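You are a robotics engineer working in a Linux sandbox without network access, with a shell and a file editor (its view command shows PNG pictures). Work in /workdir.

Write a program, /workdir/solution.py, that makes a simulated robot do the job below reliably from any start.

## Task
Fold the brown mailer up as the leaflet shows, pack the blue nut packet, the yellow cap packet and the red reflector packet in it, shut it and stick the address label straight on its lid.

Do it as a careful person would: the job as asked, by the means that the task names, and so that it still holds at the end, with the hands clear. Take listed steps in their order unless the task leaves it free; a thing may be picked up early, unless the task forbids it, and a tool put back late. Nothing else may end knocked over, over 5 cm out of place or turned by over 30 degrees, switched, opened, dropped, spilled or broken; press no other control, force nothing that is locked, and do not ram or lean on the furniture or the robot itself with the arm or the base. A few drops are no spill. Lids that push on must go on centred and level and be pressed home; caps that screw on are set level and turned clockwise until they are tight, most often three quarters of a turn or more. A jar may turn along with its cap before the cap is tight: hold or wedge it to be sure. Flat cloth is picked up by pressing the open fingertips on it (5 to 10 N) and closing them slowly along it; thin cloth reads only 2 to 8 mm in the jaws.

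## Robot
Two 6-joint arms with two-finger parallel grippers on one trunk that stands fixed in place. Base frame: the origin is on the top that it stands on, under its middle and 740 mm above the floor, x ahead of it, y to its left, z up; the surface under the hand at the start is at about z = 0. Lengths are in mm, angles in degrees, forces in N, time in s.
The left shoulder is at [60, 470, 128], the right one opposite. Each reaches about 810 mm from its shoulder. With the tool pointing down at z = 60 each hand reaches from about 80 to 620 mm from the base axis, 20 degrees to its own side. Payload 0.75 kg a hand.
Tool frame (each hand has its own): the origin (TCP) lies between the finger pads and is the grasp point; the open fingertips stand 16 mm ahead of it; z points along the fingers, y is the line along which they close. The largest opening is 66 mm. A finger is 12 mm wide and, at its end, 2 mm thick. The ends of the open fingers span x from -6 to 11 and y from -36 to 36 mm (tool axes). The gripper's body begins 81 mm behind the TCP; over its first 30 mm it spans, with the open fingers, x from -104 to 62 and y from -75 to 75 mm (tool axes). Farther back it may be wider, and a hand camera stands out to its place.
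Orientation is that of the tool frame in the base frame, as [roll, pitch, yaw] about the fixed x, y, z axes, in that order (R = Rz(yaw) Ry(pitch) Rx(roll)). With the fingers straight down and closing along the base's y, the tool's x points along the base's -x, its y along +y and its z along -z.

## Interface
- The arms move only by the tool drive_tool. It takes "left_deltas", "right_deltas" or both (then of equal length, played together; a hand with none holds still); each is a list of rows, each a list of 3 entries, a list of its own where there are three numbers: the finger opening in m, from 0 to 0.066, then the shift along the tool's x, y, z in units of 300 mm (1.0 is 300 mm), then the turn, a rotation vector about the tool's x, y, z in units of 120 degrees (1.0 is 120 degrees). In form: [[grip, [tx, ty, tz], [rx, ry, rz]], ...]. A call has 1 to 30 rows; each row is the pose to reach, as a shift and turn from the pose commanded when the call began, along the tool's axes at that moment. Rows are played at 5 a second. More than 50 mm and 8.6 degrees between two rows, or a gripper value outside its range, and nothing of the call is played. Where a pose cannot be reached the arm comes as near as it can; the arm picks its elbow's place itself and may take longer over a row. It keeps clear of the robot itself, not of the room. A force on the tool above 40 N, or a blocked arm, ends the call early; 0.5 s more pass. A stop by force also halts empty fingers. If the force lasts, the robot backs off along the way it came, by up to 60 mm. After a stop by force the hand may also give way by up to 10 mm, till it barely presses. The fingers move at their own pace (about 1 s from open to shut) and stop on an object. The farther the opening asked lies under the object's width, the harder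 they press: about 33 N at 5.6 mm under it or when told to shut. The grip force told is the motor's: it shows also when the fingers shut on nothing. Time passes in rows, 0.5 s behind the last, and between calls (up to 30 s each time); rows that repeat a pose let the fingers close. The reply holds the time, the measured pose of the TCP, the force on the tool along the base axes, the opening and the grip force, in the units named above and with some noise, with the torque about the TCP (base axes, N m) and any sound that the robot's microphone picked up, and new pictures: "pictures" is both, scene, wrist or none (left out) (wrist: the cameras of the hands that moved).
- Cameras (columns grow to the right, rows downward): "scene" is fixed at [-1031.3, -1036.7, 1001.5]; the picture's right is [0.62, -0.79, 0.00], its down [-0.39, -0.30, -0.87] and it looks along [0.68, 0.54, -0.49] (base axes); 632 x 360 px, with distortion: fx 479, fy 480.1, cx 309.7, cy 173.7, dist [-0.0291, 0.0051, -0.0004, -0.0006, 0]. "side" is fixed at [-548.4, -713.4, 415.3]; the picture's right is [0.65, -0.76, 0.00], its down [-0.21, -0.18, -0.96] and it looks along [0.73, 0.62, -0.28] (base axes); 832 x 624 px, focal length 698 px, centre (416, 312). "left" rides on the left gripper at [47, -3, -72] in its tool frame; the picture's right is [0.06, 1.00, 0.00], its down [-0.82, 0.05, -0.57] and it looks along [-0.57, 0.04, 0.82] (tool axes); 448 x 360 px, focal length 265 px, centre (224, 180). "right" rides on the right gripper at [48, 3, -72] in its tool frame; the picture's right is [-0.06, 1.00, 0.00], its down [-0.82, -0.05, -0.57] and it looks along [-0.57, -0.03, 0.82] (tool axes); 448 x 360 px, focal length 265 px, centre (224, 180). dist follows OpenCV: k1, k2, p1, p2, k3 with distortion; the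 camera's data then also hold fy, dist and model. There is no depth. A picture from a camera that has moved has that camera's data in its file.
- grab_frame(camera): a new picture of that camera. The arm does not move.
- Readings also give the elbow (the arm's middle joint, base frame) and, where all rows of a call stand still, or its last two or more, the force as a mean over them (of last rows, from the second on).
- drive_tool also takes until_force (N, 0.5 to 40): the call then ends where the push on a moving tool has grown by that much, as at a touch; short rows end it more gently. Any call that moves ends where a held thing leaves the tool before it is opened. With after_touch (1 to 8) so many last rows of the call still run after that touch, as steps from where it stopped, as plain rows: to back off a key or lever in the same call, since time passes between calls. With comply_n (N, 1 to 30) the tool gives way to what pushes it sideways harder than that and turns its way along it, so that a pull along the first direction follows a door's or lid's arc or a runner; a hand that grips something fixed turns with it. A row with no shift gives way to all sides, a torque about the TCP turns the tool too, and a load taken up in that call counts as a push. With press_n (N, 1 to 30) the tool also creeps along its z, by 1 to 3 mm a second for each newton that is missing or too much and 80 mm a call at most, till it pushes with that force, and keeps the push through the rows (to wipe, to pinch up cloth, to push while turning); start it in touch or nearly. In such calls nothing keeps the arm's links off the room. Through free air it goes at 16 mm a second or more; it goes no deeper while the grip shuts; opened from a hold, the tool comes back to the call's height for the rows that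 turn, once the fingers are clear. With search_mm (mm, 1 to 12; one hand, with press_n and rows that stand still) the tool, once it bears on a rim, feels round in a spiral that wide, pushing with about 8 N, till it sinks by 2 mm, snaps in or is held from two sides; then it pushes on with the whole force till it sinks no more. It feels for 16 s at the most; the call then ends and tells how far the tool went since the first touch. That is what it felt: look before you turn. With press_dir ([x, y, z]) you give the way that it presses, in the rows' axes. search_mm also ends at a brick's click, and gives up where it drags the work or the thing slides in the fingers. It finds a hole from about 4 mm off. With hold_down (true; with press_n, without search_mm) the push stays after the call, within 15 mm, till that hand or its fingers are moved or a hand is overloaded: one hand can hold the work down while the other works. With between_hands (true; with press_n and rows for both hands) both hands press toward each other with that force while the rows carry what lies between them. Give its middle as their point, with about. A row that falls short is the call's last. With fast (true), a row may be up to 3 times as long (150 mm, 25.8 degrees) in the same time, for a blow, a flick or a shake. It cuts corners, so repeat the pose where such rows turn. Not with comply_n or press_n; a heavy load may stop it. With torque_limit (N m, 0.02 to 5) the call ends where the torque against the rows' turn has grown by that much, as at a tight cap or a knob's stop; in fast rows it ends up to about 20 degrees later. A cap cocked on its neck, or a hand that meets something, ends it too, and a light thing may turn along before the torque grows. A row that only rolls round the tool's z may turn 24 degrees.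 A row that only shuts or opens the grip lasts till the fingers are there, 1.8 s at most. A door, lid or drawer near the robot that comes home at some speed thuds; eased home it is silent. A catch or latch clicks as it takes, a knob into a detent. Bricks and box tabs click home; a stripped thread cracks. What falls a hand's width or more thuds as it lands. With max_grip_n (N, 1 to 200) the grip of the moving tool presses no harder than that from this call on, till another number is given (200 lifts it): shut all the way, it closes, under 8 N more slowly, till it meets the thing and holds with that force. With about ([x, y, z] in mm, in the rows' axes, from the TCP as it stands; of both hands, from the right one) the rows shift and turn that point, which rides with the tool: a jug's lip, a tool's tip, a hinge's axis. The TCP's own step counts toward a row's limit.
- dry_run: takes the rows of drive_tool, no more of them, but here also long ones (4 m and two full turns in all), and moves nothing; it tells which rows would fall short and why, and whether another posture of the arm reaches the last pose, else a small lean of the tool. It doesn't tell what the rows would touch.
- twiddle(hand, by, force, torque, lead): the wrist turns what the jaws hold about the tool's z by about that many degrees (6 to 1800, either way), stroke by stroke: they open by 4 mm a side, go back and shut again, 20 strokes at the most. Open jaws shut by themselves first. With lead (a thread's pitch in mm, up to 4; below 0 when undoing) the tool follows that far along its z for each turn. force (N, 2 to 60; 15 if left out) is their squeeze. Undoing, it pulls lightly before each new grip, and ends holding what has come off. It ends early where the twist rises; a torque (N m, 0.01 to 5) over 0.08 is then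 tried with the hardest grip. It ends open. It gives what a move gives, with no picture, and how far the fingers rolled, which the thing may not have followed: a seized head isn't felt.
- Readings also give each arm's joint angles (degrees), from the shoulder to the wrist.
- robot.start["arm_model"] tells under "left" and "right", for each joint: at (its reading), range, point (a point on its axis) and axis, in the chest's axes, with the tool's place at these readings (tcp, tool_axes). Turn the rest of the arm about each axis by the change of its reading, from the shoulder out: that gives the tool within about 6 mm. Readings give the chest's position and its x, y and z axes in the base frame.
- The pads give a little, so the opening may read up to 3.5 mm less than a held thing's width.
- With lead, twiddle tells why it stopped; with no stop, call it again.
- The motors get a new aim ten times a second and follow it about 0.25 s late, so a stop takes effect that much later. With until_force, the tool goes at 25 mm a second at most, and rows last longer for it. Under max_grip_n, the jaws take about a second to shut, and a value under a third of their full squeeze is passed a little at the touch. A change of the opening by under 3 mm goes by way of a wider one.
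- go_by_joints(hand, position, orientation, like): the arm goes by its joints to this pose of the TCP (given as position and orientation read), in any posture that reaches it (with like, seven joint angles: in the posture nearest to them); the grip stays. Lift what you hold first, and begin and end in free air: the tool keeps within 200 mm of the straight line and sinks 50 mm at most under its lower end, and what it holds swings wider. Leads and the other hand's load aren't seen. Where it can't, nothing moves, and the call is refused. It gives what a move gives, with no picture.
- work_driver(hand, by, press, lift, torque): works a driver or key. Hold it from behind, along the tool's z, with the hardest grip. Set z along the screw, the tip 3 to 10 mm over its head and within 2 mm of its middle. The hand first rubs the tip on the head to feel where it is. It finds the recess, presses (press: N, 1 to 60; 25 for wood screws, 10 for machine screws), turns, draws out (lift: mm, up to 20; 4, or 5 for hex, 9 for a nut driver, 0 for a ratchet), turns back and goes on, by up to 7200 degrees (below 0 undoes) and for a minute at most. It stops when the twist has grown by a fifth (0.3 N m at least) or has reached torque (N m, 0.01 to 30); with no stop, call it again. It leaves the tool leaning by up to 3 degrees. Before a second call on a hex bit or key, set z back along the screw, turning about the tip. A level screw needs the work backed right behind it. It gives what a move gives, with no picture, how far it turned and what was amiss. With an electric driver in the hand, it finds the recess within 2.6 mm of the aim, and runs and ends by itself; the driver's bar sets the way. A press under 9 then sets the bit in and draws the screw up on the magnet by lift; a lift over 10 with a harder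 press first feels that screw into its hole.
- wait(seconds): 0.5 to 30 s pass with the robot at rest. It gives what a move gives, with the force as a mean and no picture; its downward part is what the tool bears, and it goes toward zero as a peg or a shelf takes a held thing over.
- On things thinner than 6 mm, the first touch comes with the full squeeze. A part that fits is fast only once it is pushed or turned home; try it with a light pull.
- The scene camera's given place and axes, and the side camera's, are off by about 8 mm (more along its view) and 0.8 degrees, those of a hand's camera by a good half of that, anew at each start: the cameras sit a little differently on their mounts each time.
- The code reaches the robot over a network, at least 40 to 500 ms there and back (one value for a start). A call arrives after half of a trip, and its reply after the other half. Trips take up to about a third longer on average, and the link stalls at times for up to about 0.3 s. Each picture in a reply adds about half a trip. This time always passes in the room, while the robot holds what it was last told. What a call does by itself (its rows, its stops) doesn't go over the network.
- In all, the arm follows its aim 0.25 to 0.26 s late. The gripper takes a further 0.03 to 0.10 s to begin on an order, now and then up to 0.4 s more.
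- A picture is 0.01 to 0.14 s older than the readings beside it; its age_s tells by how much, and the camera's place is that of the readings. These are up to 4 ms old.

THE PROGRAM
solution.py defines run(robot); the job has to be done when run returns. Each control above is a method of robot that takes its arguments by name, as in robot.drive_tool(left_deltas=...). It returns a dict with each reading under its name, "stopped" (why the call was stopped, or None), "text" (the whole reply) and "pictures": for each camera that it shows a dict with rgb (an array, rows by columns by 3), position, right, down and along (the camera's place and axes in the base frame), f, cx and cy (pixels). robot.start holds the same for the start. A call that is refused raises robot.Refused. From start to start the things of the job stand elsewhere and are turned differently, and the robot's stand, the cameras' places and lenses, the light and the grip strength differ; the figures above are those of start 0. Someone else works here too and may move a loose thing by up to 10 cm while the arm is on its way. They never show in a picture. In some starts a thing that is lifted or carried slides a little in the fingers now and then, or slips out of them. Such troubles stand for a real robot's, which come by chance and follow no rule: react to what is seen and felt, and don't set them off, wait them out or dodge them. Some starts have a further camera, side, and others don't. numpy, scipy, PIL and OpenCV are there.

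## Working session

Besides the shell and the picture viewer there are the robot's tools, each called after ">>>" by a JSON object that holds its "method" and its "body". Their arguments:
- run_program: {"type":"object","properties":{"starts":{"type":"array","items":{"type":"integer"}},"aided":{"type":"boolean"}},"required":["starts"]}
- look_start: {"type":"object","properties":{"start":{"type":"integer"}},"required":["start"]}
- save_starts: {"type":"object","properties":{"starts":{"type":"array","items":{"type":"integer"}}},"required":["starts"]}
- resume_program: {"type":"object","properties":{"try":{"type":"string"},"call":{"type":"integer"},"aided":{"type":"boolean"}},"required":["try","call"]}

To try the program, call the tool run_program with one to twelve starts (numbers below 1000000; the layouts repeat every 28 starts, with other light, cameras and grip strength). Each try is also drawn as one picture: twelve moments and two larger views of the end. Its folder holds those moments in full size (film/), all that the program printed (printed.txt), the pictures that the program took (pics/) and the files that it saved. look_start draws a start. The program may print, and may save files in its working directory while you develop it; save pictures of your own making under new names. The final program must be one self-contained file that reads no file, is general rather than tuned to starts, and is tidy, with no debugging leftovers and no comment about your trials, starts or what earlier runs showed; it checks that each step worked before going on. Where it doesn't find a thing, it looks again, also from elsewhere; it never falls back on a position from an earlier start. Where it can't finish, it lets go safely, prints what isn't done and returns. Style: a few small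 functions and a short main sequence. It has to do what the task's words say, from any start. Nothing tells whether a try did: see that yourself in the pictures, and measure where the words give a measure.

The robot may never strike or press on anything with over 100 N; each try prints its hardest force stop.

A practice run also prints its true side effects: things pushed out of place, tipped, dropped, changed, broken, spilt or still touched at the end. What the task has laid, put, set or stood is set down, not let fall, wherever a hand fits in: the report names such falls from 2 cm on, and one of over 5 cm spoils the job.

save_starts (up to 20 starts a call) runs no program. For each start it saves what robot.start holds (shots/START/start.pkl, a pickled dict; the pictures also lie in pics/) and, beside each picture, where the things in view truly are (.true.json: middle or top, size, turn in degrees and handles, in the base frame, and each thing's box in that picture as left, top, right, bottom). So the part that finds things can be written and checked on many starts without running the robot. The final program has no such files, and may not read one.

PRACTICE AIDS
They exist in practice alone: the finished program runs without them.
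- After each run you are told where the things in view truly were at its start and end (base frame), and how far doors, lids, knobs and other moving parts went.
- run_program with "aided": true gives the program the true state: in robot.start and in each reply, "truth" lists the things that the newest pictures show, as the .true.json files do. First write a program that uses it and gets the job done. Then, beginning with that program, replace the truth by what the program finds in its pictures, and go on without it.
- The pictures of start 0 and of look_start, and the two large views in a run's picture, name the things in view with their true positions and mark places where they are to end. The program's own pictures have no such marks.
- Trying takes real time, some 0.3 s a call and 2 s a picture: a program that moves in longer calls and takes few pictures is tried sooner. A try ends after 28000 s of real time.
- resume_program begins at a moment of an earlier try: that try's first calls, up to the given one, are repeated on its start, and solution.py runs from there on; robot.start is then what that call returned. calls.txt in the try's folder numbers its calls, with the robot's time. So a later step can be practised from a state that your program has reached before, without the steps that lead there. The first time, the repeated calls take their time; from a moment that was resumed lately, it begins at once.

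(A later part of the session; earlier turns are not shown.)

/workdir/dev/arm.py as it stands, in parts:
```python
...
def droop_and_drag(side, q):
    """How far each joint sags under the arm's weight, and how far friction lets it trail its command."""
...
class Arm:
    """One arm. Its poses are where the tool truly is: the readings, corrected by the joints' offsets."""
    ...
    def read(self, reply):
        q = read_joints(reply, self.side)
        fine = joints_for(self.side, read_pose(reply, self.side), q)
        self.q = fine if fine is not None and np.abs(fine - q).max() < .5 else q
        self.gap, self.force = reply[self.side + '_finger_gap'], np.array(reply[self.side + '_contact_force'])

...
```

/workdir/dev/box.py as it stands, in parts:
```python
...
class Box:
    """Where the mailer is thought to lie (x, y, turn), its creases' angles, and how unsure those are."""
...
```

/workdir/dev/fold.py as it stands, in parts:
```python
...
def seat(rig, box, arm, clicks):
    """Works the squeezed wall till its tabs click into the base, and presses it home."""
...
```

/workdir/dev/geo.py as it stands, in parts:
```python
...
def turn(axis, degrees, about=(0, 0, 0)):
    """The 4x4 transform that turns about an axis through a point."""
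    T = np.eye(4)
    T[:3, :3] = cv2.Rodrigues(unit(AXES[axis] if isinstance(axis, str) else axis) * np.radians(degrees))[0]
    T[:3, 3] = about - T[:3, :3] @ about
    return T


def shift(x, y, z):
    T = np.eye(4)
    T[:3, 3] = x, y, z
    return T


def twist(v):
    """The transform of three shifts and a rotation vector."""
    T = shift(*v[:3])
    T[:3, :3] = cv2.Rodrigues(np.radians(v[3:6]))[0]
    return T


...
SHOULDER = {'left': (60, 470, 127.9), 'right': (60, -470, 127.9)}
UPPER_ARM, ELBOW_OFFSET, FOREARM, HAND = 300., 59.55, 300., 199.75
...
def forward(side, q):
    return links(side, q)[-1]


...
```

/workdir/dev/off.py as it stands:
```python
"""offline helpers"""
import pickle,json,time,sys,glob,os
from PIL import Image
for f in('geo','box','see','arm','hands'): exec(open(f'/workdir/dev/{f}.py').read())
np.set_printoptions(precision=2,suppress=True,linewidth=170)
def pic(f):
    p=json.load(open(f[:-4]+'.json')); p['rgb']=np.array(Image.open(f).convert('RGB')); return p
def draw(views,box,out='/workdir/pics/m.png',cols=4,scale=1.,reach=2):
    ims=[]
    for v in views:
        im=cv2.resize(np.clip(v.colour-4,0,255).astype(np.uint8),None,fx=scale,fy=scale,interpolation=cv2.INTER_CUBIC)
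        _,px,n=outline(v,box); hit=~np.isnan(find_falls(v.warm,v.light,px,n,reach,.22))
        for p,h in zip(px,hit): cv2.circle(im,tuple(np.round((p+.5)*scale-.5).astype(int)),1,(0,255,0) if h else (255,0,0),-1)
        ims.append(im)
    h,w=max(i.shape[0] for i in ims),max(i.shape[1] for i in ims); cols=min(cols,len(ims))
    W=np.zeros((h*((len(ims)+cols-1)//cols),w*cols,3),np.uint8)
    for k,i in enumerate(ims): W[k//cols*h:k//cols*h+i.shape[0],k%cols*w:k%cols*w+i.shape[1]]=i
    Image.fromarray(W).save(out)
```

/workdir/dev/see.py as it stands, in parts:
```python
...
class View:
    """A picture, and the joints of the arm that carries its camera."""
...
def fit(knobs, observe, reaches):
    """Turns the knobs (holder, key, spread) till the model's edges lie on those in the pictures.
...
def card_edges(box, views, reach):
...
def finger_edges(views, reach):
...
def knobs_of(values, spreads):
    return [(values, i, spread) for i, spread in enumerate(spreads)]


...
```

>>> {"method": "run_program", "body": {"starts": [18,12,11,5,10,1], "aided": true}}

```text
start 18: the program ran to its end; ended at 277 s after 122 calls; force stops 0; side effects: none; picture: runs/049_start18/film.png
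truly, at the start (base frame, mm): brown mailer middle [95.0, 166.0, 2.0], turned -77.0 degrees; blue nut packet middle [6.0, -112.0, 20.0], turned -3.0 degrees; brown mailer inside top [99.0, 167.0, 3.0], turned -77.0 degrees; yellow cap packet middle [9.0, -192.0, 20.0], turned 1.0 degrees; red reflector packet middle [105.0, -155.0, 20.0], turned -89.0 degrees; address label middle [202.0, -157.0, 87.0], turned -91.0 degrees; brown mailer right lid wing middle [287.0, 100.0, 2.0], turned to 0.0 degrees (shut 90.0, open 0.0); mailer leaflet middle [530.0, 142.0, 133.0], turned -108.0 degrees; brown mailer right back ear middle [205.0, 69.0, 2.0], turned to 0.0 degrees (shut 90.0, open 0.0); label feeder middle [245.0, -158.0, 49.0], turned -91.0 degrees; brown mailer tuck flap middle [340.0, 224.0, 2.0], turned to -0.0 degrees (shut 90.0, open 0.0); brown mailer lid middle [261.0, 205.0, 2.0], turned to -0.0 degrees (shut 90.0, open 0.0); brown mailer back wall middle [179.0, 186.0, 2.0], turned to -0.0 degrees (shut 90.0, open 0.0); brown mailer right wall top middle [132.0, 10.0, 2.0], turned to 0.0 degrees (shut 90.0, open 0.0); brown mailer right outer wall middle [124.0, 42.0, 2.0], turned to -0.0 degrees (shut 90.0, open 0.0); brown mailer right inner wall middle [139.0, -22.0, 2.0], turned to 0.0 degrees (shut 90.0, open 0.0)
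truly, at the end (base frame, mm): brown mailer middle [95.0, 213.0, 2.0], turned -81.0 degrees; blue nut packet middle [6.0, -112.0, 20.0], turned -3.0 degrees; brown mailer inside top [99.0, 214.0, 3.0], turned -81.0 degrees; yellow cap packet middle [9.0, -192.0, 20.0], turned 1.0 degrees; red reflector packet middle [105.0, -155.0, 20.0], turned -89.0 degrees; address label middle [202.0, -157.0, 87.0], turned -91.0 degrees; brown mailer left lid wing middle [247.0, 348.0, 2.0], turned to 0.0 degrees (shut 90.0, open 0.0); brown mailer right inner wall middle [126.0, 22.0, 2.0], turned to 0.0 degrees (shut 90.0, open 0.0); brown mailer right wall top middle [121.0, 54.0, 2.0], turned to 0.0 degrees (shut 90.0, open 0.0); brown mailer left back ear middle [160.0, 345.0, 2.0], turned to 0.0 degrees (shut 90.0, open 0.0); brown mailer right back ear middle [198.0, 108.0, 2.0], turned to 0.2 degrees (shut 90.0, open 0.0); brown mailer right outer wall middle [116.0, 87.0, 2.0], turned to 0.0 degrees (shut 90.0, open 0.0); brown mailer lid middle [263.0, 240.0, 2.0], turned to -0.0 degrees (shut 90.0, open 0.0); brown mailer back wall middle [180.0, 227.0, 2.0], turned to 0.0 degrees (shut 90.0, open 0.0); brown mailer right lid wing middle [282.0, 133.0, 2.0], turned to 0.1 degrees (shut 90.0, open 0.0); label feeder middle [245.0, -158.0, 49.0], turned -91.0 degrees
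truly, parts that move: brown mailer right lid wing turns from 90 (shut) to 0 (open) degrees: 0 at the start, 0 to 0.1 on the way, 0.1 at the end; brown mailer right back ear turns from 90 (shut) to 0 (open) degrees: 0 at the start, 0 to 0.2 on the way, 0.2 at the end; brown mailer tuck flap turns from 90 (shut) to 0 (open) degrees: -0 at the start, -0 to -0 on the way, -0 at the end; brown mailer lid turns from 90 (shut) to 0 (open) degrees: -0 at the start, -0 to -0 on the way, -0 at the end; brown mailer back wall turns from 90 (shut) to 0 (open) degrees: -0 at the start, -0 to -0 on the way, 0 at the end; brown mailer right wall top turns from 90 (shut) to 0 (open) degrees: 0 at the start, 0 to 0 on the way, 0 at the end; brown mailer right outer wall turns from 90 (shut) to 0 (open) degrees: -0 at the start, -0 to -0 on the way, 0 at the end; brown mailer right inner wall turns from 90 (shut) to 0 (open) degrees: 0 at the start, 0 to 0 on the way, 0 at the end
front wall: the blank would not slide
front wall: the blank would not slide
FAILED front wall
done 0 [] cpu 11

start 12: the program ran to its end; ended at 282 s after 116 calls; force stops 0; side effects: none; picture: runs/049_start12/film.png
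truly, at the start (base frame, mm): brown mailer middle [78.0, 215.0, 2.0], turned -111.0 degrees; blue nut packet middle [22.0, -144.0, 20.0], turned -2.0 degrees; brown mailer inside top [82.0, 214.0, 3.0], turned -111.0 degrees; yellow cap packet middle [28.0, -224.0, 20.0], turned 2.0 degrees; red reflector packet middle [122.0, -183.0, 20.0], turned -88.0 degrees; address label middle [220.0, -182.0, 87.0], turned -90.0 degrees; brown mailer tuck flap middle [312.0, 124.0, 2.0], turned to -0.0 degrees (shut 90.0, open 0.0); label feeder middle [263.0, -182.0, 49.0], turned -90.0 degrees; mailer leaflet middle [501.0, 186.0, 133.0], turned -75.0 degrees; brown mailer lid middle [237.0, 153.0, 2.0], turned to -0.0 degrees (shut 90.0, open 0.0); brown mailer left lid wing middle [277.0, 254.0, 2.0], turned to 0.0 degrees (shut 90.0, open 0.0); brown mailer right lid wing middle [198.0, 52.0, 2.0], turned to 0.0 degrees (shut 90.0, open 0.0); brown mailer back wall middle [158.0, 184.0, 2.0], turned to -0.0 degrees (shut 90.0, open 0.0); brown mailer left back ear middle [200.0, 296.0, 2.0], turned to 0.0 degrees (shut 90.0, open 0.0); brown mailer right back ear middle [113.0, 73.0, 2.0], turned to 0.0 degrees (shut 90.0, open 0.0); spares board middle [152.0, -183.0, 6.0], turned -90.0 degrees
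truly, at the end (base frame, mm): brown mailer middle [82.0, 219.0, 2.0], turned -108.0 degrees; blue nut packet middle [22.0, -144.0, 20.0], turned -2.0 degrees; brown mailer inside top [85.0, 218.0, 3.0], turned -108.0 degrees; yellow cap packet middle [28.0, -224.0, 20.0], turned 2.0 degrees; red reflector packet middle [122.0, -183.0, 20.0], turned -88.0 degrees; address label middle [220.0, -182.0, 87.0], turned -90.0 degrees; brown mailer left back ear middle [199.0, 308.0, 2.0], turned to 0.0 degrees (shut 90.0, open 0.0); brown mailer left wall top middle [130.0, 373.0, 2.0], turned to 0.0 degrees (shut 90.0, open 0.0); brown mailer left outer wall middle [120.0, 341.0, 2.0], turned to 0.0 degrees (shut 90.0, open 0.0); brown mailer left inner wall middle [140.0, 404.0, 2.0], turned to -0.0 degrees (shut 90.0, open 0.0); brown mailer left lid wing middle [278.0, 271.0, 2.0], turned to 0.0 degrees (shut 90.0, open 0.0); brown mailer right lid wing middle [212.0, 64.0, 2.0], turned to 0.0 degrees (shut 90.0, open 0.0); brown mailer right back ear middle [126.0, 80.0, 2.0], turned to 0.0 degrees (shut 90.0, open 0.0); brown mailer back wall middle [164.0, 193.0, 2.0], turned to 0.0 degrees (shut 90.0, open 0.0); brown mailer left front ear middle [37.0, 359.0, 2.0], turned to 0.0 degrees (shut 90.0, open 0.0); label feeder middle [263.0, -182.0, 49.0], turned -90.0 degrees
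truly, parts that move: brown mailer tuck flap turns from 90 (shut) to 0 (open) degrees: -0 at the start, -0 to -0 on the way, -0 at the end; brown mailer lid turns from 90 (shut) to 0 (open) degrees: -0 at the start, -0 to -0 on the way, 0 at the end; brown mailer left lid wing turns from 90 (shut) to 0 (open) degrees: 0 at the start, 0 to 0 on the way, 0 at the end; brown mailer right lid wing turns from 90 (shut) to 0 (open) degrees: 0 at the start, 0 to 0 on the way, 0 at the end; brown mailer back wall turns from 90 (shut) to 0 (open) degrees: -0 at the start, -0 to -0 on the way, 0 at the end; brown mailer left back ear turns from 90 (shut) to 0 (open) degrees: 0 at the start, 0 to 0 on the way, 0 at the end; brown mailer right back ear turns from 90 (shut) to 0 (open) degrees: 0 at the start, 0 to 0 on the way, 0 at the end; brown mailer left wall top turns from 90 (shut) to 0 (open) degrees: 0 at the start, 0 to 0 on the way, 0 at the end
front wall: the blank would not slide
front wall: the blank would not slide
FAILED front wall
done 0 [] cpu 32

start 11: the program ran to its end; ended at 272 s after 111 calls; force stops 0; side effects: none; picture: runs/049_start11/film.png
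truly, at the start (base frame, mm): brown mailer middle [103.0, 177.0, 2.0], turned -128.0 degrees; blue nut packet middle [49.0, -169.0, 20.0], turned -7.0 degrees; brown mailer inside top [106.0, 174.0, 3.0], turned -128.0 degrees; yellow cap packet middle [47.0, -249.0, 20.0], turned -3.0 degrees; red reflector packet middle [145.0, -217.0, 20.0], turned -93.0 degrees; address label middle [243.0, -226.0, 87.0], turned -95.0 degrees; yellow cloth middle [376.0, 582.0, 18.0], its own corners [[260.0, 544.0, 1.0], [351.0, 577.0, 1.0], [494.0, 676.0, 1.0], [387.0, 536.0, 55.0]], 21% lying open; label feeder middle [286.0, -229.0, 49.0], turned -95.0 degrees; brown mailer left inner wall middle [222.0, 328.0, 2.0], turned to 0.0 degrees (shut 90.0, open 0.0); brown mailer left wall top middle [202.0, 303.0, 2.0], turned to 0.0 degrees (shut 90.0, open 0.0); brown mailer left outer wall middle [182.0, 277.0, 2.0], turned to -0.0 degrees (shut 90.0, open 0.0); brown mailer left back ear middle [244.0, 218.0, 2.0], turned to 0.0 degrees (shut 90.0, open 0.0); spares board middle [175.0, -220.0, 6.0], turned -95.0 degrees; mailer leaflet middle [507.0, 129.0, 133.0], turned -99.0 degrees; brown mailer left front ear middle [110.0, 323.0, 2.0], turned to -0.0 degrees (shut 90.0, open 0.0); brown mailer left lid wing middle [305.0, 156.0, 2.0], turned to 0.0 degrees (shut 90.0, open 0.0)
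truly, at the end (base frame, mm): brown mailer middle [77.0, 228.0, 2.0], turned -118.0 degrees; blue nut packet middle [49.0, -169.0, 20.0], turned -7.0 degrees; brown mailer inside top [81.0, 226.0, 3.0], turned -118.0 degrees; yellow cap packet middle [47.0, -249.0, 20.0], turned -3.0 degrees; red reflector packet middle [145.0, -217.0, 20.0], turned -93.0 degrees; address label middle [243.0, -226.0, 87.0], turned -95.0 degrees; brown mailer right lid wing middle [177.0, 52.0, 2.0], turned to 0.3 degrees (shut 90.0, open 0.0); brown mailer left wall top middle [153.0, 370.0, 2.0], turned to 0.0 degrees (shut 90.0, open 0.0); brown mailer left inner wall middle [168.0, 399.0, 2.0], turned to -0.0 degrees (shut 90.0, open 0.0); brown mailer left outer wall middle [137.0, 341.0, 2.0], turned to 0.0 degrees (shut 90.0, open 0.0); brown mailer right back ear middle [95.0, 83.0, 2.0], turned to 0.0 degrees (shut 90.0, open 0.0); brown mailer left back ear middle [208.0, 294.0, 2.0], turned to 0.0 degrees (shut 90.0, open 0.0); brown mailer lid middle [227.0, 148.0, 2.0], turned to 0.0 degrees (shut 90.0, open 0.0); brown mailer tuck flap middle [299.0, 110.0, 2.0], turned to -0.0 degrees (shut 90.0, open 0.0); brown mailer back wall middle [153.0, 188.0, 2.0], turned to -0.0 degrees (shut 90.0, open 0.0); brown mailer left front ear middle [59.0, 374.0, 2.0], turned to 0.0 degrees (shut 90.0, open 0.0)
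truly, parts that move: brown mailer left inner wall turns from 90 (shut) to 0 (open) degrees: 0 at the start, 0 to 0 on the way, -0 at the end; brown mailer left wall top turns from 90 (shut) to 0 (open) degrees: 0 at the start, 0 to 0 on the way, 0 at the end; brown mailer left outer wall turns from 90 (shut) to 0 (open) degrees: -0 at the start, -0 to -0 on the way, 0 at the end; brown mailer left back ear turns from 90 (shut) to 0 (open) degrees: 0 at the start, 0 to 0 on the way, 0 at the end; brown mailer left front ear turns from 90 (shut) to 0 (open) degrees: -0 at the start, -0 to -0 on the way, 0 at the end; brown mailer left lid wing turns from 90 (shut) to 0 (open) degrees: 0 at the start, 0 to 0 on the way, 0 at the end; brown mailer front wall turns from 90 (shut) to 0 (open) degrees: 0 at the start, 0 to 0.1 on the way, 0.1 at the end; brown mailer back wall turns from 90 (shut) to 0 (open) degrees: -0 at the start, -0 to -0 on the way, -0 at the end
front wall: the blank would not slide
front wall: the blank would not slide
FAILED front wall
done 0 [] cpu 37

start 5: the program ran to its end; ended at 272 s after 120 calls; force stops 0; side effects: none; picture: runs/049_start5/film.png
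truly, at the start (base frame, mm): brown mailer middle [56.0, 177.0, 2.0], turned -97.0 degrees; blue nut packet middle [20.0, -139.0, 20.0], turned -1.0 degrees; brown mailer inside top [60.0, 176.0, 3.0], turned -97.0 degrees; yellow cap packet middle [27.0, -218.0, 20.0], turned 3.0 degrees; red reflector packet middle [121.0, -177.0, 20.0], turned -87.0 degrees; address label middle [219.0, -175.0, 87.0], turned -89.0 degrees; brown mailer right lid wing middle [213.0, 48.0, 2.0], turned to 0.0 degrees (shut 90.0, open 0.0); brown mailer tuck flap middle [305.0, 146.0, 2.0], turned to -0.0 degrees (shut 90.0, open 0.0); label feeder middle [262.0, -174.0, 49.0], turned -89.0 degrees; brown mailer lid middle [225.0, 156.0, 2.0], turned to -0.0 degrees (shut 90.0, open 0.0); brown mailer right back ear middle [125.0, 47.0, 2.0], turned to 0.0 degrees (shut 90.0, open 0.0); mailer leaflet middle [510.0, 162.0, 133.0], turned -98.0 degrees; brown mailer back wall middle [141.0, 166.0, 2.0], turned to -0.0 degrees (shut 90.0, open 0.0); spares board middle [151.0, -176.0, 6.0], turned -89.0 degrees; brown mailer left lid wing middle [239.0, 264.0, 2.0], turned to 0.0 degrees (shut 90.0, open 0.0); brown mailer right outer wall middle [40.0, 49.0, 2.0], turned to -0.0 degrees (shut 90.0, open 0.0)
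truly, at the end (base frame, mm): brown mailer middle [84.0, 217.0, 2.0], turned -95.0 degrees; blue nut packet middle [20.0, -139.0, 20.0], turned -1.0 degrees; brown mailer inside top [88.0, 217.0, 3.0], turned -95.0 degrees; yellow cap packet middle [27.0, -218.0, 20.0], turned 3.0 degrees; red reflector packet middle [121.0, -177.0, 20.0], turned -87.0 degrees; address label middle [219.0, -175.0, 87.0], turned -89.0 degrees; brown mailer left back ear middle [178.0, 329.0, 2.0], turned to 0.0 degrees (shut 90.0, open 0.0); brown mailer left lid wing middle [264.0, 311.0, 2.0], turned to 0.1 degrees (shut 90.0, open 0.0); brown mailer right back ear middle [158.0, 90.0, 2.0], turned to 0.1 degrees (shut 90.0, open 0.0); brown mailer left outer wall middle [95.0, 344.0, 2.0], turned to 0.0 degrees (shut 90.0, open 0.0); brown mailer left wall top middle [98.0, 377.0, 2.0], turned to 0.0 degrees (shut 90.0, open 0.0); brown mailer right lid wing middle [245.0, 94.0, 2.0], turned to 0.0 degrees (shut 90.0, open 0.0); brown mailer right wall top middle [70.0, 57.0, 2.0], turned to 0.0 degrees (shut 90.0, open 0.0); brown mailer right inner wall middle [68.0, 24.0, 2.0], turned to 0.0 degrees (shut 90.0, open 0.0); brown mailer left inner wall middle [100.0, 409.0, 2.0], turned to 0.0 degrees (shut 90.0, open 0.0); brown mailer right outer wall middle [73.0, 89.0, 2.0], turned to 0.0 degrees (shut 90.0, open 0.0)
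truly, parts that move: brown mailer right lid wing turns from 90 (shut) to 0 (open) degrees: 0 at the start, 0 to 0 on the way, 0 at the end; brown mailer tuck flap turns from 90 (shut) to 0 (open) degrees: -0 at the start, -0 to -0 on the way, -0 at the end; brown mailer lid turns from 90 (shut) to 0 (open) degrees: -0 at the start, -0 to -0 on the way, -0 at the end; brown mailer right back ear turns from 90 (shut) to 0 (open) degrees: 0 at the start, 0 to 0.1 on the way, 0.1 at the end; brown mailer back wall turns from 90 (shut) to 0 (open) degrees: -0 at the start, -0 to -0 on the way, 0 at the end; brown mailer left lid wing turns from 90 (shut) to 0 (open) degrees: 0 at the start, 0 to 0.1 on the way, 0.1 at the end; brown mailer right outer wall turns from 90 (shut) to 0 (open) degrees: -0 at the start, -0 to -0 on the way, 0 at the end; brown mailer left back ear turns from 90 (shut) to 0 (open) degrees: 0 at the start, 0 to 0 on the way, 0 at the end
front wall: the blank would not slide
front wall: the blank would not slide
FAILED front wall
done 0 [] cpu 10

start 10: the program ran to its end; ended at 274 s after 107 calls; force stops 0; side effects: none; picture: runs/049_start10/film.png
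truly, at the start (base frame, mm): brown mailer middle [60.0, 219.0, 2.0], turned -120.0 degrees; blue nut packet middle [45.0, -132.0, 20.0], turned 1.0 degrees; brown mailer inside top [64.0, 217.0, 3.0], turned -120.0 degrees; yellow cap packet middle [55.0, -211.0, 20.0], turned 5.0 degrees; red reflector packet middle [147.0, -165.0, 20.0], turned -85.0 degrees; address label middle [245.0, -160.0, 87.0], turned -87.0 degrees; label feeder middle [288.0, -157.0, 49.0], turned -87.0 degrees; mailer leaflet middle [493.0, 217.0, 133.0], turned -76.0 degrees; brown mailer tuck flap middle [277.0, 92.0, 2.0], turned to -0.0 degrees (shut 90.0, open 0.0); brown mailer left lid wing middle [263.0, 226.0, 2.0], turned to 0.0 degrees (shut 90.0, open 0.0); brown mailer lid middle [207.0, 133.0, 2.0], turned to -0.0 degrees (shut 90.0, open 0.0); spares board middle [177.0, -164.0, 6.0], turned -87.0 degrees; brown mailer left back ear middle [194.0, 280.0, 2.0], turned to 0.0 degrees (shut 90.0, open 0.0); brown mailer back wall middle [134.0, 176.0, 2.0], turned to -0.0 degrees (shut 90.0, open 0.0); brown mailer right lid wing middle [153.0, 39.0, 2.0], turned to 0.0 degrees (shut 90.0, open 0.0); brown mailer right back ear middle [73.0, 73.0, 2.0], turned to 0.0 degrees (shut 90.0, open 0.0)
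truly, at the end (base frame, mm): brown mailer middle [85.0, 221.0, 2.0], turned -115.0 degrees; blue nut packet middle [45.0, -132.0, 20.0], turned 1.0 degrees; brown mailer inside top [88.0, 219.0, 3.0], turned -115.0 degrees; yellow cap packet middle [55.0, -211.0, 20.0], turned 5.0 degrees; red reflector packet middle [147.0, -165.0, 20.0], turned -85.0 degrees; address label middle [245.0, -160.0, 87.0], turned -87.0 degrees; brown mailer left wall top middle [153.0, 366.0, 2.0], turned to -0.0 degrees (shut 90.0, open 0.0); brown mailer left back ear middle [212.0, 293.0, 2.0], turned to 0.0 degrees (shut 90.0, open 0.0); brown mailer left outer wall middle [139.0, 337.0, 2.0], turned to 0.0 degrees (shut 90.0, open 0.0); brown mailer left inner wall middle [167.0, 396.0, 2.0], turned to -0.0 degrees (shut 90.0, open 0.0); brown mailer right lid wing middle [193.0, 49.0, 2.0], turned to 0.0 degrees (shut 90.0, open 0.0); brown mailer left lid wing middle [286.0, 246.0, 2.0], turned to 0.0 degrees (shut 90.0, open 0.0); brown mailer right back ear middle [110.0, 77.0, 2.0], turned to 0.0 degrees (shut 90.0, open 0.0); brown mailer left front ear middle [59.0, 366.0, 2.0], turned to 0.0 degrees (shut 90.0, open 0.0); brown mailer back wall middle [162.0, 184.0, 2.0], turned to 0.0 degrees (shut 90.0, open 0.0); brown mailer lid middle [239.0, 148.0, 2.0], turned to 0.0 degrees (shut 90.0, open 0.0)
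truly, parts that move: brown mailer tuck flap turns from 90 (shut) to 0 (open) degrees: -0 at the start, -0 to -0 on the way, -0 at the end; brown mailer left lid wing turns from 90 (shut) to 0 (open) degrees: 0 at the start, 0 to 0 on the way, 0 at the end; brown mailer lid turns from 90 (shut) to 0 (open) degrees: -0 at the start, -0 to -0 on the way, 0 at the end; brown mailer left back ear turns from 90 (shut) to 0 (open) degrees: 0 at the start, 0 to 0 on the way, 0 at the end; brown mailer back wall turns from 90 (shut) to 0 (open) degrees: -0 at the start, -0 to -0 on the way, 0 at the end; brown mailer right lid wing turns from 90 (shut) to 0 (open) degrees: 0 at the start, 0 to 0 on the way, 0 at the end; brown mailer right back ear turns from 90 (shut) to 0 (open) degrees: 0 at the start, 0 to 0 on the way, 0 at the end; brown mailer left inner wall turns from 90 (shut) to 0 (open) degrees: 0 at the start, 0 to 0 on the way, -0 at the end
front wall: the blank would not slide
front wall: the blank would not slide
FAILED front wall
done 0 [] cpu 36

start 1: the program ran to its end; ended at 282 s after 122 calls; force stops 0; side effects: none; picture: runs/049_start1/film.png
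truly, at the start (base frame, mm): brown mailer middle [115.0, 213.0, 2.0], turned -82.0 degrees; blue nut packet middle [14.0, -118.0, 20.0], turned -3.0 degrees; brown mailer inside top [119.0, 214.0, 3.0], turned -82.0 degrees; yellow cap packet middle [17.0, -198.0, 20.0], turned 1.0 degrees; red reflector packet middle [113.0, -160.0, 20.0], turned -89.0 degrees; address label middle [211.0, -163.0, 87.0], turned -91.0 degrees; mailer leaflet middle [502.0, 171.0, 133.0], turned -89.0 degrees; label feeder middle [254.0, -164.0, 49.0], turned -91.0 degrees; brown mailer tuck flap middle [363.0, 249.0, 2.0], turned to -0.0 degrees (shut 90.0, open 0.0); brown mailer right lid wing middle [300.0, 130.0, 2.0], turned to 0.0 degrees (shut 90.0, open 0.0); brown mailer lid middle [283.0, 238.0, 2.0], turned to -0.0 degrees (shut 90.0, open 0.0); brown mailer back wall middle [200.0, 226.0, 2.0], turned to -0.0 degrees (shut 90.0, open 0.0); brown mailer right back ear middle [216.0, 107.0, 2.0], turned to 0.0 degrees (shut 90.0, open 0.0); brown mailer left lid wing middle [268.0, 345.0, 2.0], turned to 0.0 degrees (shut 90.0, open 0.0); spares board middle [143.0, -161.0, 6.0], turned -91.0 degrees; brown mailer right inner wall middle [142.0, 22.0, 2.0], turned to 0.0 degrees (shut 90.0, open 0.0)
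truly, at the end (base frame, mm): brown mailer middle [93.0, 214.0, 2.0], turned -85.0 degrees; blue nut packet middle [14.0, -118.0, 20.0], turned -3.0 degrees; brown mailer inside top [97.0, 214.0, 3.0], turned -85.0 degrees; yellow cap packet middle [17.0, -198.0, 20.0], turned 1.0 degrees; red reflector packet middle [113.0, -160.0, 20.0], turned -89.0 degrees; address label middle [211.0, -163.0, 87.0], turned -91.0 degrees; brown mailer left back ear middle [166.0, 341.0, 2.0], turned to 0.0 degrees (shut 90.0, open 0.0); brown mailer left lid wing middle [253.0, 337.0, 2.0], turned to 0.1 degrees (shut 90.0, open 0.0); brown mailer right back ear middle [188.0, 102.0, 2.0], turned to 0.0 degrees (shut 90.0, open 0.0); brown mailer right inner wall middle [110.0, 21.0, 2.0], turned to 0.0 degrees (shut 90.0, open 0.0); brown mailer right wall top middle [107.0, 53.0, 2.0], turned to 0.0 degrees (shut 90.0, open 0.0); brown mailer right outer wall middle [104.0, 86.0, 2.0], turned to 0.0 degrees (shut 90.0, open 0.0); brown mailer right lid wing middle [273.0, 121.0, 2.0], turned to 0.0 degrees (shut 90.0, open 0.0); brown mailer left outer wall middle [81.0, 341.0, 2.0], turned to 0.0 degrees (shut 90.0, open 0.0); brown mailer back wall middle [178.0, 221.0, 2.0], turned to 0.0 degrees (shut 90.0, open 0.0); brown mailer left wall top middle [78.0, 374.0, 2.0], turned to -0.0 degrees (shut 90.0, open 0.0)
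truly, parts that move: brown mailer tuck flap turns from 90 (shut) to 0 (open) degrees: -0 at the start, -0 to -0 on the way, -0 at the end; brown mailer right lid wing turns from 90 (shut) to 0 (open) degrees: 0 at the start, 0 to 0 on the way, 0 at the end; brown mailer lid turns from 90 (shut) to 0 (open) degrees: -0 at the start, -0 to -0 on the way, 0 at the end; brown mailer back wall turns from 90 (shut) to 0 (open) degrees: -0 at the start, -0 to -0 on the way, 0 at the end; brown mailer right back ear turns from 90 (shut) to 0 (open) degrees: 0 at the start, 0 to 0 on the way, 0 at the end; brown mailer left lid wing turns from 90 (shut) to 0 (open) degrees: 0 at the start, 0 to 0.1 on the way, 0.1 at the end; brown mailer right inner wall turns from 90 (shut) to 0 (open) degrees: 0 at the start, 0 to 0 on the way, 0 at the end; brown mailer left back ear turns from 90 (shut) to 0 (open) degrees: 0 at the start, 0 to 0 on the way, 0 at the end
front wall: the blank would not slide
front wall: the blank would not slide
FAILED front wall
done 0 [] cpu 10
```

```bash
cd /workdir
sed -n '/^cal/,$p' runs/049_start11/log.txt | cut -c1-170 | head -32; grep -h '^cal' runs/049*/log.txt; grep -h LOOK runs/049*/log.txt | awk '{print $5,$6,$7,$8,$9,$10,$11,$12}' | awk 'NR%6==1'
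```

```text
cal [-1.67 -0.27 0.11 3.27 -2.91 1.24] [4.88 2.88 4.44 -0.34 -0.18 -0.43] [-2.37 -0.68 -0.36 5.77 1.28 -1.82] [3.79 2.15 -9.61 0.05 0.13 0.31] [8.1 1.2 -0.6]
== front wall 38
39 travel:690<approach<drag t=108 box=[103 177 -38]t0 L[35 7 44] e[0 1 1] F[0 0 1] g=66.0 
40 LOOK approach:761<drag<front_wall lr ok 253/0.98 0.2s err=[9.3 0.9 -0.6] 
41 drag:882<front_wall t=110 box=[103 177 -38]t0 L[37 6 11] e[0 0 1] F[0 -1 0] g=66.0 
42 drag:883<front_wall t=112 box=[103 177 -38]t0 L[37 6 3] e[0 0 0] F[-1 2 14] g=66.0 
43 drag:887<front_wall t=117 box=[83 221 -34]t0 L[29 13 3] e[-3 -1 0] F[1 -5 8] g=66.0 
44 let_up:710<drag<front_wall t=119 box=[84 221 -34]t0 L[33 15 63] e[1 -2 -0] F[0 0 -2] g=66.0 
45 LOOK drag:889<front_wall lr ok 34/0.09 34/0.09 319/0.98 3.7s err=[8.9 2.8 -0.7] 
46 travel:690<approach<drag t=126 box=[84 221 -34]t0 L[39 6 45] e[2 -2 2] F[-1 1 0] g=66.0 
47 LOOK approach:761<drag<front_wall lr ok 313/0.95 0.2s err=[9.1 2.2 -0.5] 
48 drag:882<front_wall t=128 box=[84 221 -34]t0 L[35 7 10] e[-1 1 -0] F[0 -1 3] g=66.0 
49 drag:883<front_wall t=129 box=[84 221 -34]t0 L[36 7 3] e[0 0 0] F[0 1 17] g=66.0 
50 bear:698<drag<front_wall t=130 box=[84 221 -34]t0 L[36 6 3] e[0 0 0] F[-2 1 5] g=66.0 
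51 bear:698<drag<front_wall t=131 box=[84 221 -34]t0 L[36 7 3] e[0 0 0] F[0 0 16] g=66.0 
52 bear:698<drag<front_wall t=132 box=[84 221 -34]t0 L[36 6 3] e[0 0 0] F[-1 2 10] g=66.0 
53 drag:887<front_wall t=136 box=[72 222 -32]t0 L[45 21 3] e[3 -1 0] F[2 -1 7] g=66.0 
54 let_up:710<drag<front_wall t=138 box=[72 223 -32]t0 L[43 20 60] e[1 0 -3] F[0 0 -1] g=66.0 
55 LOOK drag:889<front_wall lr ok 35/0.10 35/0.10 323/0.98 3.1s err=[9.0 1.7 -0.6] 
56 travel:690<approach<drag t=144 box=[72 223 -32]t0 L[37 7 41] e[1 1 -2] F[0 0 1] g=66.0 
57 LOOK approach:761<drag<front_wall lr ok 310/0.95 0.2s err=[8.8 2.0 -0.4] 
58 drag:882<front_wall t=146 box=[72 223 -32]t0 L[37 6 10] e[0 0 0] F[0 0 3] g=66.0 
59 drag:883<front_wall t=148 box=[72 223 -32]t0 L[36 6 3] e[0 0 0] F[1 1 11] g=65.8 
60 drag:887<front_wall t=152 box=[86 229 -31]t0 L[34 4 3] e[-1 -2 0] F[-2 -3 6] g=66.0 
61 let_up:710<drag<front_wall t=154 box=[86 230 -31]t0 L[34 4 61] e[-1 -1 -2] F[0 -1 -2] g=66.0 
62 LOOK drag:889<front_wall lr ok 44/0.12 44/0.12 342/0.95 3.7s err=[9.2 2.5 -0.4] 
63 travel:690<approach<drag t=161 box=[86 230 -31]t0 L[36 6 42] e[0 0 -1] F[-1 -1 2] g=66.0 
64 LOOK approach:761<drag<front_wall lr ok 322/0.93 0.2s err=[9.7 2.4 -0.3] 
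65 drag:882<front_wall t=163 box=[86 230 -31]t0 L[37 7 10] e[0 1 0] F[0 1 2] g=66.0 
66 drag:883<front_wall t=164 box=[86 230 -31]t0 L[37 7 3] e[1 0 0] F[-1 2 13] g=65.8 
67 drag:887<front_wall t=169 box=[92 233 -31]t0 L[29 -6 3] e[-4 -4 0] F[0 -3 1] g=66.0 
68 let_up:710<drag<front_wall t=170 box=[93 234 -31]t0 L[31 -1 63] e[1 0 -0] F[-1 0 -2] g=66.0 
cal [-0.52 -0.13 0.40 2.32 0.79 -2.81] [3.19 -3.76 0.43 0.13 0.18 -0.34] [-0.30 -0.09 0.15 0.35 1.00 1.83] [3.56 -0.29 -1.76 0.33 0.11 0.17] [-3.5 1.8 0.5]
cal [0.54 -0.01 0.26 1.20 1.47 -1.81] [4.16 -1.96 -1.09 0.37 -0.17 -0.36] [-0.25 -0.10 -0.07 2.09 -0.89 0.77] [-0.97 1.78 -5.57 -0.11 -0.22 0.56] [-1.1 0.8 0.3]
cal [-1.67 -0.27 0.11 3.27 -2.91 1.24] [4.88 2.88 4.44 -0.34 -0.18 -0.43] [-2.37 -0.68 -0.36 5.77 1.28 -1.82] [3.79 2.15 -9.61 0.05 0.13 0.31] [8.1 1.2 -0.6]
cal [-0.83 -0.03 -0.26 2.00 -0.92 1.17] [-3.27 0.17 1.58 0.22 0.23 -0.02] [-0.63 0.42 -0.17 0.17 0.90 -3.01] [-0.06 2.34 8.04 0.20 -0.45 -0.05] [4.1 2.1 -0.4]
cal [0.66 -0.33 0.13 -0.89 1.68 1.06] [2.00 0.37 11.54 0.17 0.00 -0.37] [0.51 0.24 0.23 -1.09 0.08 -0.91] [-0.39 -0.92 -2.36 -0.27 0.16 0.28] [-3.4 0.4 0.8]
cal [0.07 -0.18 0.42 3.01 -0.34 -0.56] [-1.15 -2.57 -1.92 -0.23 0.61 0.30] [0.73 0.71 -0.24 -1.66 -2.04 -3.10] [3.79 0.29 0.07 0.39 -0.28 -0.07] [5.5 0.9 0.9]
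ok 294/0.99 0.2s err=[-3.8 1.2 0.4]  
ok 305/0.99 0.2s err=[-3.7 1.0 -0.3]  
ok 299/1.00 0.2s err=[-3.7 0.5 -0.3]  
ok 229/0.92 0.2s err=[-1.8 0.4 0.4]  
ok 248/0.96 0.2s err=[-1.9 -0.0 0.1]  
ok 40/0.15 40/0.15 263/0.98 2.8s err=[-0.9 1.3 0.8]
ok 253/0.98 0.2s err=[9.3 0.9 -0.6]  
ok 322/0.93 0.2s err=[9.7 2.4 -0.3]  
ok 47/0.17 47/0.17 309/0.93 3.2s err=[10.0 2.5 -0.8]
ok 294/0.97 0.2s err=[4.3 2.5 -0.6]  
ok 297/0.98 0.2s err=[3.8 2.1 -0.1]  
ok 63/0.21 63/0.21 302/0.96 2.8s err=[4.9 2.0 0.1]
ok 308/0.91 0.2s err=[-3.6 -0.2 0.9]  
ok 383/0.95 0.2s err=[-4.6 -1.4 0.2]  
ok 332/1.00 0.2s err=[-3.2 -1.3 0.8]  
ok 231/0.95 0.2s err=[4.7 1.9 0.4]  
ok 238/0.96 0.2s err=[5.2 1.0 0.4]  
ok 265/0.91 0.2s err=[5.1 -0.6 0.7]  
```

```bash
cd /workdir; cat >> dev/off.py <<'E'
def records(run):
    out=[]
    with open(glob.glob(f'/workdir/runs/{run}')[0]+'/looks.pkl','rb') as f:
        try:
            while True: out.append(pickle.load(f))
        except EOFError: return out
def restore(r):
    arms={}
    for h,(o,s,m,w) in r['cal'].items():
        a=arms[h]=Arm.__new__(Arm); a.side,a.offsets,a.seat,a.mount,a.white=h,o.copy(),s.copy(),m,w
    views=[]
    for p,h,q,g,n in r['views']:
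        a=arms[h]; a.q,a.gap=q,g; views.append(View({**p,'rgb':cv2.imdecode(p['rgb'],1)},a))
    box=Box()
    if r['prior']: box.__dict__.update(pickle.loads(pickle.dumps(r['prior'])))
    return arms,views,box
def tplace(r):
    m=r['truth']['base']; return np.array([*m['centre'][:2],(m['yaw']+180)%180-90])
def tangles(r): return {k:t['now'] for k,t in r['truth'].items() if 'now' in t}
E
cat > dev/t.py <<'E'
exec(open('/workdir/dev/off.py').read())
View.pose=property(lambda s: shift(*s.arm.base)@forward(s.arm.side,s.q+s.arm.offsets+s.arm.flex*np.r_[droop_and_drag(s.arm.side,s.q)[0]])@s.arm.camera)
for run in ('049_start11','049_start5','049_start12','049_start1','048_start8'):
    r=records(run)[0]
    for mode in ('free','fixed','fixed+base','fixed+flex'):
        arms,views,box=restore(r); A=list(arms.values()); box.place[:]=tplace(r)
        for a in A: a.base=np.zeros(3); a.flex=np.zeros(6)
        def observe(reach):
            card, fingers = card_edges(box, views, reach), finger_edges(views, 3)
            return lambda: np.r_[card(), fingers() * (2 + reach / 2) / 3]
        for a in A: a.seat[3:]=0
        K=[k for a in A for k in knobs_of(a.seat,(4,4,8,.5,.5,.5))+knobs_of(a.offsets,(3,3,3,3,3,3))+(knobs_of(a.base,(10,10,5)) if 'base' in mode else [])+([(a.flex,1,1),(a.flex,2,1)] if 'flex' in mode else [])]
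        sd=fit(K+knobs_of(box.place,(20,20,2) if mode=='free' else (.05,.05,.1)),observe,(20,12,6,3,3,2))
        e=card_edges(box,views,3)(); print(run,mode,(box.place-tplace(r)).round(1),len(e),'%.3f'%np.mean(np.minimum(np.abs(e),1.5)),'sd',sd[-3:].round(1),*[(a.offsets.round(1),a.base.round(1) if 'base' in mode else a.flex[1:3].round(2) if 'flex' in mode else '') for a in A] and [' '.join('%.1f'%x for x in np.r_[a.offsets,a.base if 'base' in mode else a.flex[1:3] if 'flex' in mode else []])+' |' for a in A])
E
python3 dev/t.py
```

```text
049_start11 free [ 7.6  1.3 -0.7] 2561 0.652 sd [1.3 0.5 0.2] -1.9 -0.5 0.2 3.3 -2.9 1.1 | -2.4 -0.7 -0.3 5.9 1.3 -1.7 |
049_start11 fixed [ 0.  -0.  -0.1] 2529 0.677 sd [0.  0.  0.1] -3.0 -1.4 0.5 3.4 -2.8 -1.0 | -1.7 -0.9 -0.1 5.7 1.4 -1.7 |
049_start11 fixed+base [ 0.  0. -0.] 2590 0.645 sd [0.  0.  0.1] -1.6 -0.9 0.1 3.3 -2.8 0.5 -8.8 -0.5 -1.8 | -1.6 -0.3 -0.7 6.1 1.1 -1.7 2.1 -5.5 -0.1 |
049_start11 fixed+flex [ 0.  -0.  -0.1] 2551 0.650 sd [0.  0.  0.1] -2.8 -1.3 0.5 3.3 -2.8 -0.8 1.6 -0.1 | -1.8 -1.4 0.2 5.8 1.2 -1.8 0.5 -0.2 |
049_start5 free [5.8 1.  1.1] 2349 0.557 sd [1.3 0.5 0.2] 0.2 -0.3 0.5 3.0 -0.4 -0.7 | 0.7 1.0 -0.6 -1.7 -1.8 -3.2 |
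049_start5 fixed [0.  0.  0.1] 2338 0.653 sd [0.  0.  0.1] -1.0 -0.3 0.5 2.9 -0.4 -0.7 | 1.2 0.2 0.3 -1.8 -2.2 -1.8 |
049_start5 fixed+base [ 0. -0.  0.] 2335 0.531 sd [0.  0.  0.1] -0.8 -0.4 0.4 3.0 -0.2 -0.7 -0.7 -1.2 -1.0 | -0.0 0.4 -0.1 -1.8 -1.8 -2.8 -13.6 1.7 -1.5 |
049_start5 fixed+flex [0.  0.  0.1] 2324 0.639 sd [0.  0.  0.1] -1.0 -0.3 0.5 2.9 -0.4 -0.8 -0.3 0.1 | 1.2 0.3 0.2 -1.8 -2.2 -1.7 -0.0 0.2 |
049_start12 free [ 4.1  2.  -0.4] 2592 0.543 sd [1.3 0.5 0.2] -0.9 0.0 -0.3 2.0 -0.9 1.1 | -0.7 0.5 -0.3 0.2 1.0 -3.1 |
049_start12 fixed [ 0.  0. -0.] 2590 0.617 sd [0.  0.  0.1] -1.5 -0.3 -0.1 1.9 -1.0 -0.0 | -0.3 0.3 0.1 0.1 1.0 -3.2 |
049_start12 fixed+base [ 0.  0. -0.] 2611 0.512 sd [0.  0.  0.1] -0.4 -0.2 -0.4 2.0 -0.8 1.1 -6.2 -2.6 -1.6 | -0.2 0.3 -0.0 0.1 1.0 -3.1 1.3 -0.7 0.1 |
049_start12 fixed+flex [ 0.  0. -0.] 2584 0.603 sd [0.  0.  0.1] -1.5 -0.4 -0.2 1.9 -1.1 0.0 -0.1 0.4 | -0.3 0.1 0.1 0.2 1.0 -3.2 0.1 0.0 |
049_start1 free [-4.5  1.3  0.4] 2795 0.522 sd [1.  0.5 0.2] -0.7 -0.2 0.5 2.3 0.8 -3.2 | -0.2 -0.2 0.3 0.3 1.0 2.0 |
049_start1 fixed [-0.  0.  0.] 2799 0.617 sd [0.  0.  0.1] -0.5 0.2 -0.1 2.5 0.8 -2.4 | -0.6 -0.3 0.5 0.3 1.0 2.0 |
049_start1 fixed+base [-0.  0.  0.] 2787 0.479 sd [0.  0.  0.1] -0.8 -0.4 0.4 2.3 0.9 -2.7 4.5 -1.9 -1.5 | -0.7 -0.6 0.5 0.3 1.0 2.1 -0.5 0.4 -2.1 |
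049_start1 fixed+flex [-0.   0.   0.1] 2786 0.578 sd [0.  0.  0.1] -0.4 0.2 -0.0 2.4 0.6 -2.3 -1.1 0.4 | -0.6 -0.3 0.4 0.3 1.0 2.1 -0.0 0.1 |
048_start8 free [ 2.5 -1.1  0. ] 2748 0.457 sd [1.2 0.5 0.2] 0.4 0.1 -0.4 -1.1 0.3 -0.2 | 0.0 0.2 0.3 -1.4 0.2 -5.1 |
048_start8 fixed [ 0. -0. -0.] 2738 0.520 sd [0.  0.  0.1] 0.2 -0.1 -0.1 -1.1 0.2 -0.4 | 0.3 0.1 0.3 -1.4 0.1 -4.7 |
048_start8 fixed+base [ 0. -0.  0.] 2748 0.448 sd [0.  0.  0.1] 0.5 0.0 -0.4 -1.2 0.3 -0.1 -2.7 1.0 -0.8 | -0.1 0.1 0.4 -1.5 0.2 -5.1 -3.8 2.1 -0.2 |
048_start8 fixed+flex [ 0. -0. -0.] 2748 0.495 sd [0.  0.  0.1] 0.2 -0.2 -0.1 -1.1 0.2 -0.4 0.3 -0.1 | 0.3 0.5 0.0 -1.4 0.2 -4.7 -0.4 0.2 |
```

```bash
cd /workdir; cat > dev/t.py <<'E'
exec(open('/workdir/dev/off.py').read())
from multiprocessing import Pool
def pose(s):
    a=s.arm; q=s.q+a.offsets; e=a.e
    steps=(shift(*SHOULDER[a.side])@twist(np.r_[e[:5],0])@turn('z',q[0]),turn('y',q[1]),shift(ELBOW_OFFSET,e[5],UPPER_ARM+e[6])@turn('y',q[2]),turn('z',q[3]),shift(0,0,FOREARM+e[7])@turn('y',q[4]),turn('z',q[5]),shift(e[8],e[9],HAND+e[10]))
    return np.linalg.multi_dot(steps)@a.camera
View.pose=property(pose)
M={'none':[],'basexy':[0,1],'basexyz':[0,1,2],'tilt':[3,4],'links':[6,7],'side':[5],'tool':[8,9,10],'toolxy':[8,9],'base+tilt':[0,1,3,4]}
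def job(run):
    r=records(run)[0]; out=[]
    for mode,idx in M.items():
        arms,views,box=restore(r); A=list(arms.values()); box.place[:]=tplace(r)
        for a in A: a.e=np.zeros(11); a.seat[3:]=0
        def observe(reach):
            card, fingers = card_edges(box, views, reach), finger_edges(views, 3)
            return lambda: np.r_[card(), fingers() * (2 + reach / 2) / 3]
        K=[k for a in A for k in knobs_of(a.seat,(4,4,8,.5,.5,.5))+knobs_of(a.offsets,(3,3,3,3,3,3))+[(a.e,i,10 if i not in(3,4) else 2) for i in idx]]
        fit(K+knobs_of(box.place,(.2,.2,.2)),observe,(15,8,4,3,2))
        e=card_edges(box,views,3)(); out.append((np.mean(np.minimum(np.abs(e),1.5)),[a.e[idx].round(1) for a in A],[a.offsets.round(1) for a in A]))
    return out
runs=['049_start11','049_start5','049_start12','049_start1','048_start8','049_start10','049_start18','048_start3']
with Pool(2) as p: R=p.map(job,runs)
for i,m in enumerate(M): print(m.ljust(10),' '.join('%.3f'%r[i][0] for r in R),' mean %.3f'%np.mean([r[i][0] for r in R]))
for m in ('basexy','tool','tilt'):
    i=list(M).index(m)
    for r,n in zip(R,runs): print(m,n[4:],*r[i][1],*(r[i][2] if m=='basexy' else []))
E
OMP_NUM_THREADS=1 python3 dev/t.py
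```

```text
none       0.672 0.645 0.607 0.610 0.509 0.643 0.570 0.515  mean 0.596
basexy     0.649 0.538 0.524 0.498 0.450 0.627 0.473 0.483  mean 0.530
basexyz    0.643 0.530 0.511 0.481 0.449 0.616 0.469 0.476  mean 0.522
tilt       0.662 0.584 0.590 0.535 0.491 0.655 0.494 0.447  mean 0.557
links      0.647 0.638 0.598 0.592 0.492 0.639 0.544 0.495  mean 0.581
side       0.693 0.602 0.605 0.612 0.494 0.641 0.571 0.506  mean 0.591
tool       0.665 0.562 0.586 0.521 0.497 0.644 0.520 0.477  mean 0.559
toolxy     0.659 0.642 0.601 0.608 0.505 0.632 0.566 0.502  mean 0.589
base+tilt  0.584 0.534 0.508 0.386 0.445 0.644 0.439 0.416  mean 0.495
basexy start11 [-9.  -0.9] [ 1.8 -5.6] [-1.5 -0.6  0.2  3.3 -3.   0.8] [-1.6 -0.3 -0.7  6.1  1.1 -1.7]
basexy start5 [-0.9 -1.3] [-12.9   1.6] [-0.8 -0.3  0.5  3.  -0.3 -0.7] [ 0.1  0.6 -0.1 -1.8 -1.9 -2.8]
basexy start12 [-6.7 -3. ] [ 1.1 -0.7] [-0.3  0.1 -0.3  2.  -0.9  1.3] [-0.2  0.3 -0.   0.1  1.  -3.1]
basexy start1 [ 4.4 -2.2] [-1.2  0.4] [-0.7 -0.1  0.4  2.3  0.8 -2.7] [-0.7 -0.4  0.5  0.3  1.   2. ]
basexy start8 [-2.8  0.8] [-3.6  2. ] [ 0.5  0.1 -0.4 -1.1  0.3 -0.1] [-0.1  0.1  0.4 -1.5  0.2 -5.1]
basexy start10 [ 2.1 -0.8] [-3.5 -0.9] [ 0.3 -0.   0.3  1.2  1.5 -1.8] [-0.6  0.  -0.2  2.1 -0.8  0.8]
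basexy start18 [ 4.9 -1.1] [-5.4  1.4] [ 0.3 -0.4  0.1 -0.8  1.7  1.4] [-0.3  0.1  0.4 -1.1  0.1 -0.9]
basexy start3 [-0.7 -1.3] [-2.  -1.9] [ 0.4  0.1  0.  -0.2  0.6 -1.7] [-0.8 -0.1 -0.3  2.2  0.6 -2.8]
tool start11 [-2.3 -1.6 -1. ] [ 2.7  0.  -4. ]
tool start5 [-1.6  0.7  2.2] [ 0.2 -0.4  4.7]
tool start12 [-0.5 -0.3  2.2] [ 0.2 -0.8 -0.2]
tool start1 [-1.9  0.9  5.1] [0.4 0.1 1. ]
tool start8 [-0.6 -0.  -0.8] [-0.7  0.1  1.4]
tool start10 [-1.2  0.1  4. ] [ 0.6 -1.   0.1]
tool start18 [-0.2  0.8  2.6] [-0.6 -0.2  1.2]
tool start3 [-0.6  0.9  1.5] [ 0.2  0.3 -0. ]
tilt start11 [-0.1  0.6] [-0.4  0.6]
tilt start5 [-0.2 -0.5] [ 0.6 -1. ]
tilt start12 [-0.3 -0.2] [-0.1 -0.3]
tilt start1 [-0.1 -1.1] [0.3 0.2]
tilt start8 [-0. -0.] [ 0.1 -0.4]
tilt start10 [ 0.1 -1. ] [ 0.1 -0. ]
tilt start18 [-0.3 -0.7] [ 0.3 -0.5]
tilt start3 [ 0.  -0.5] [-0.1  0.1]
```

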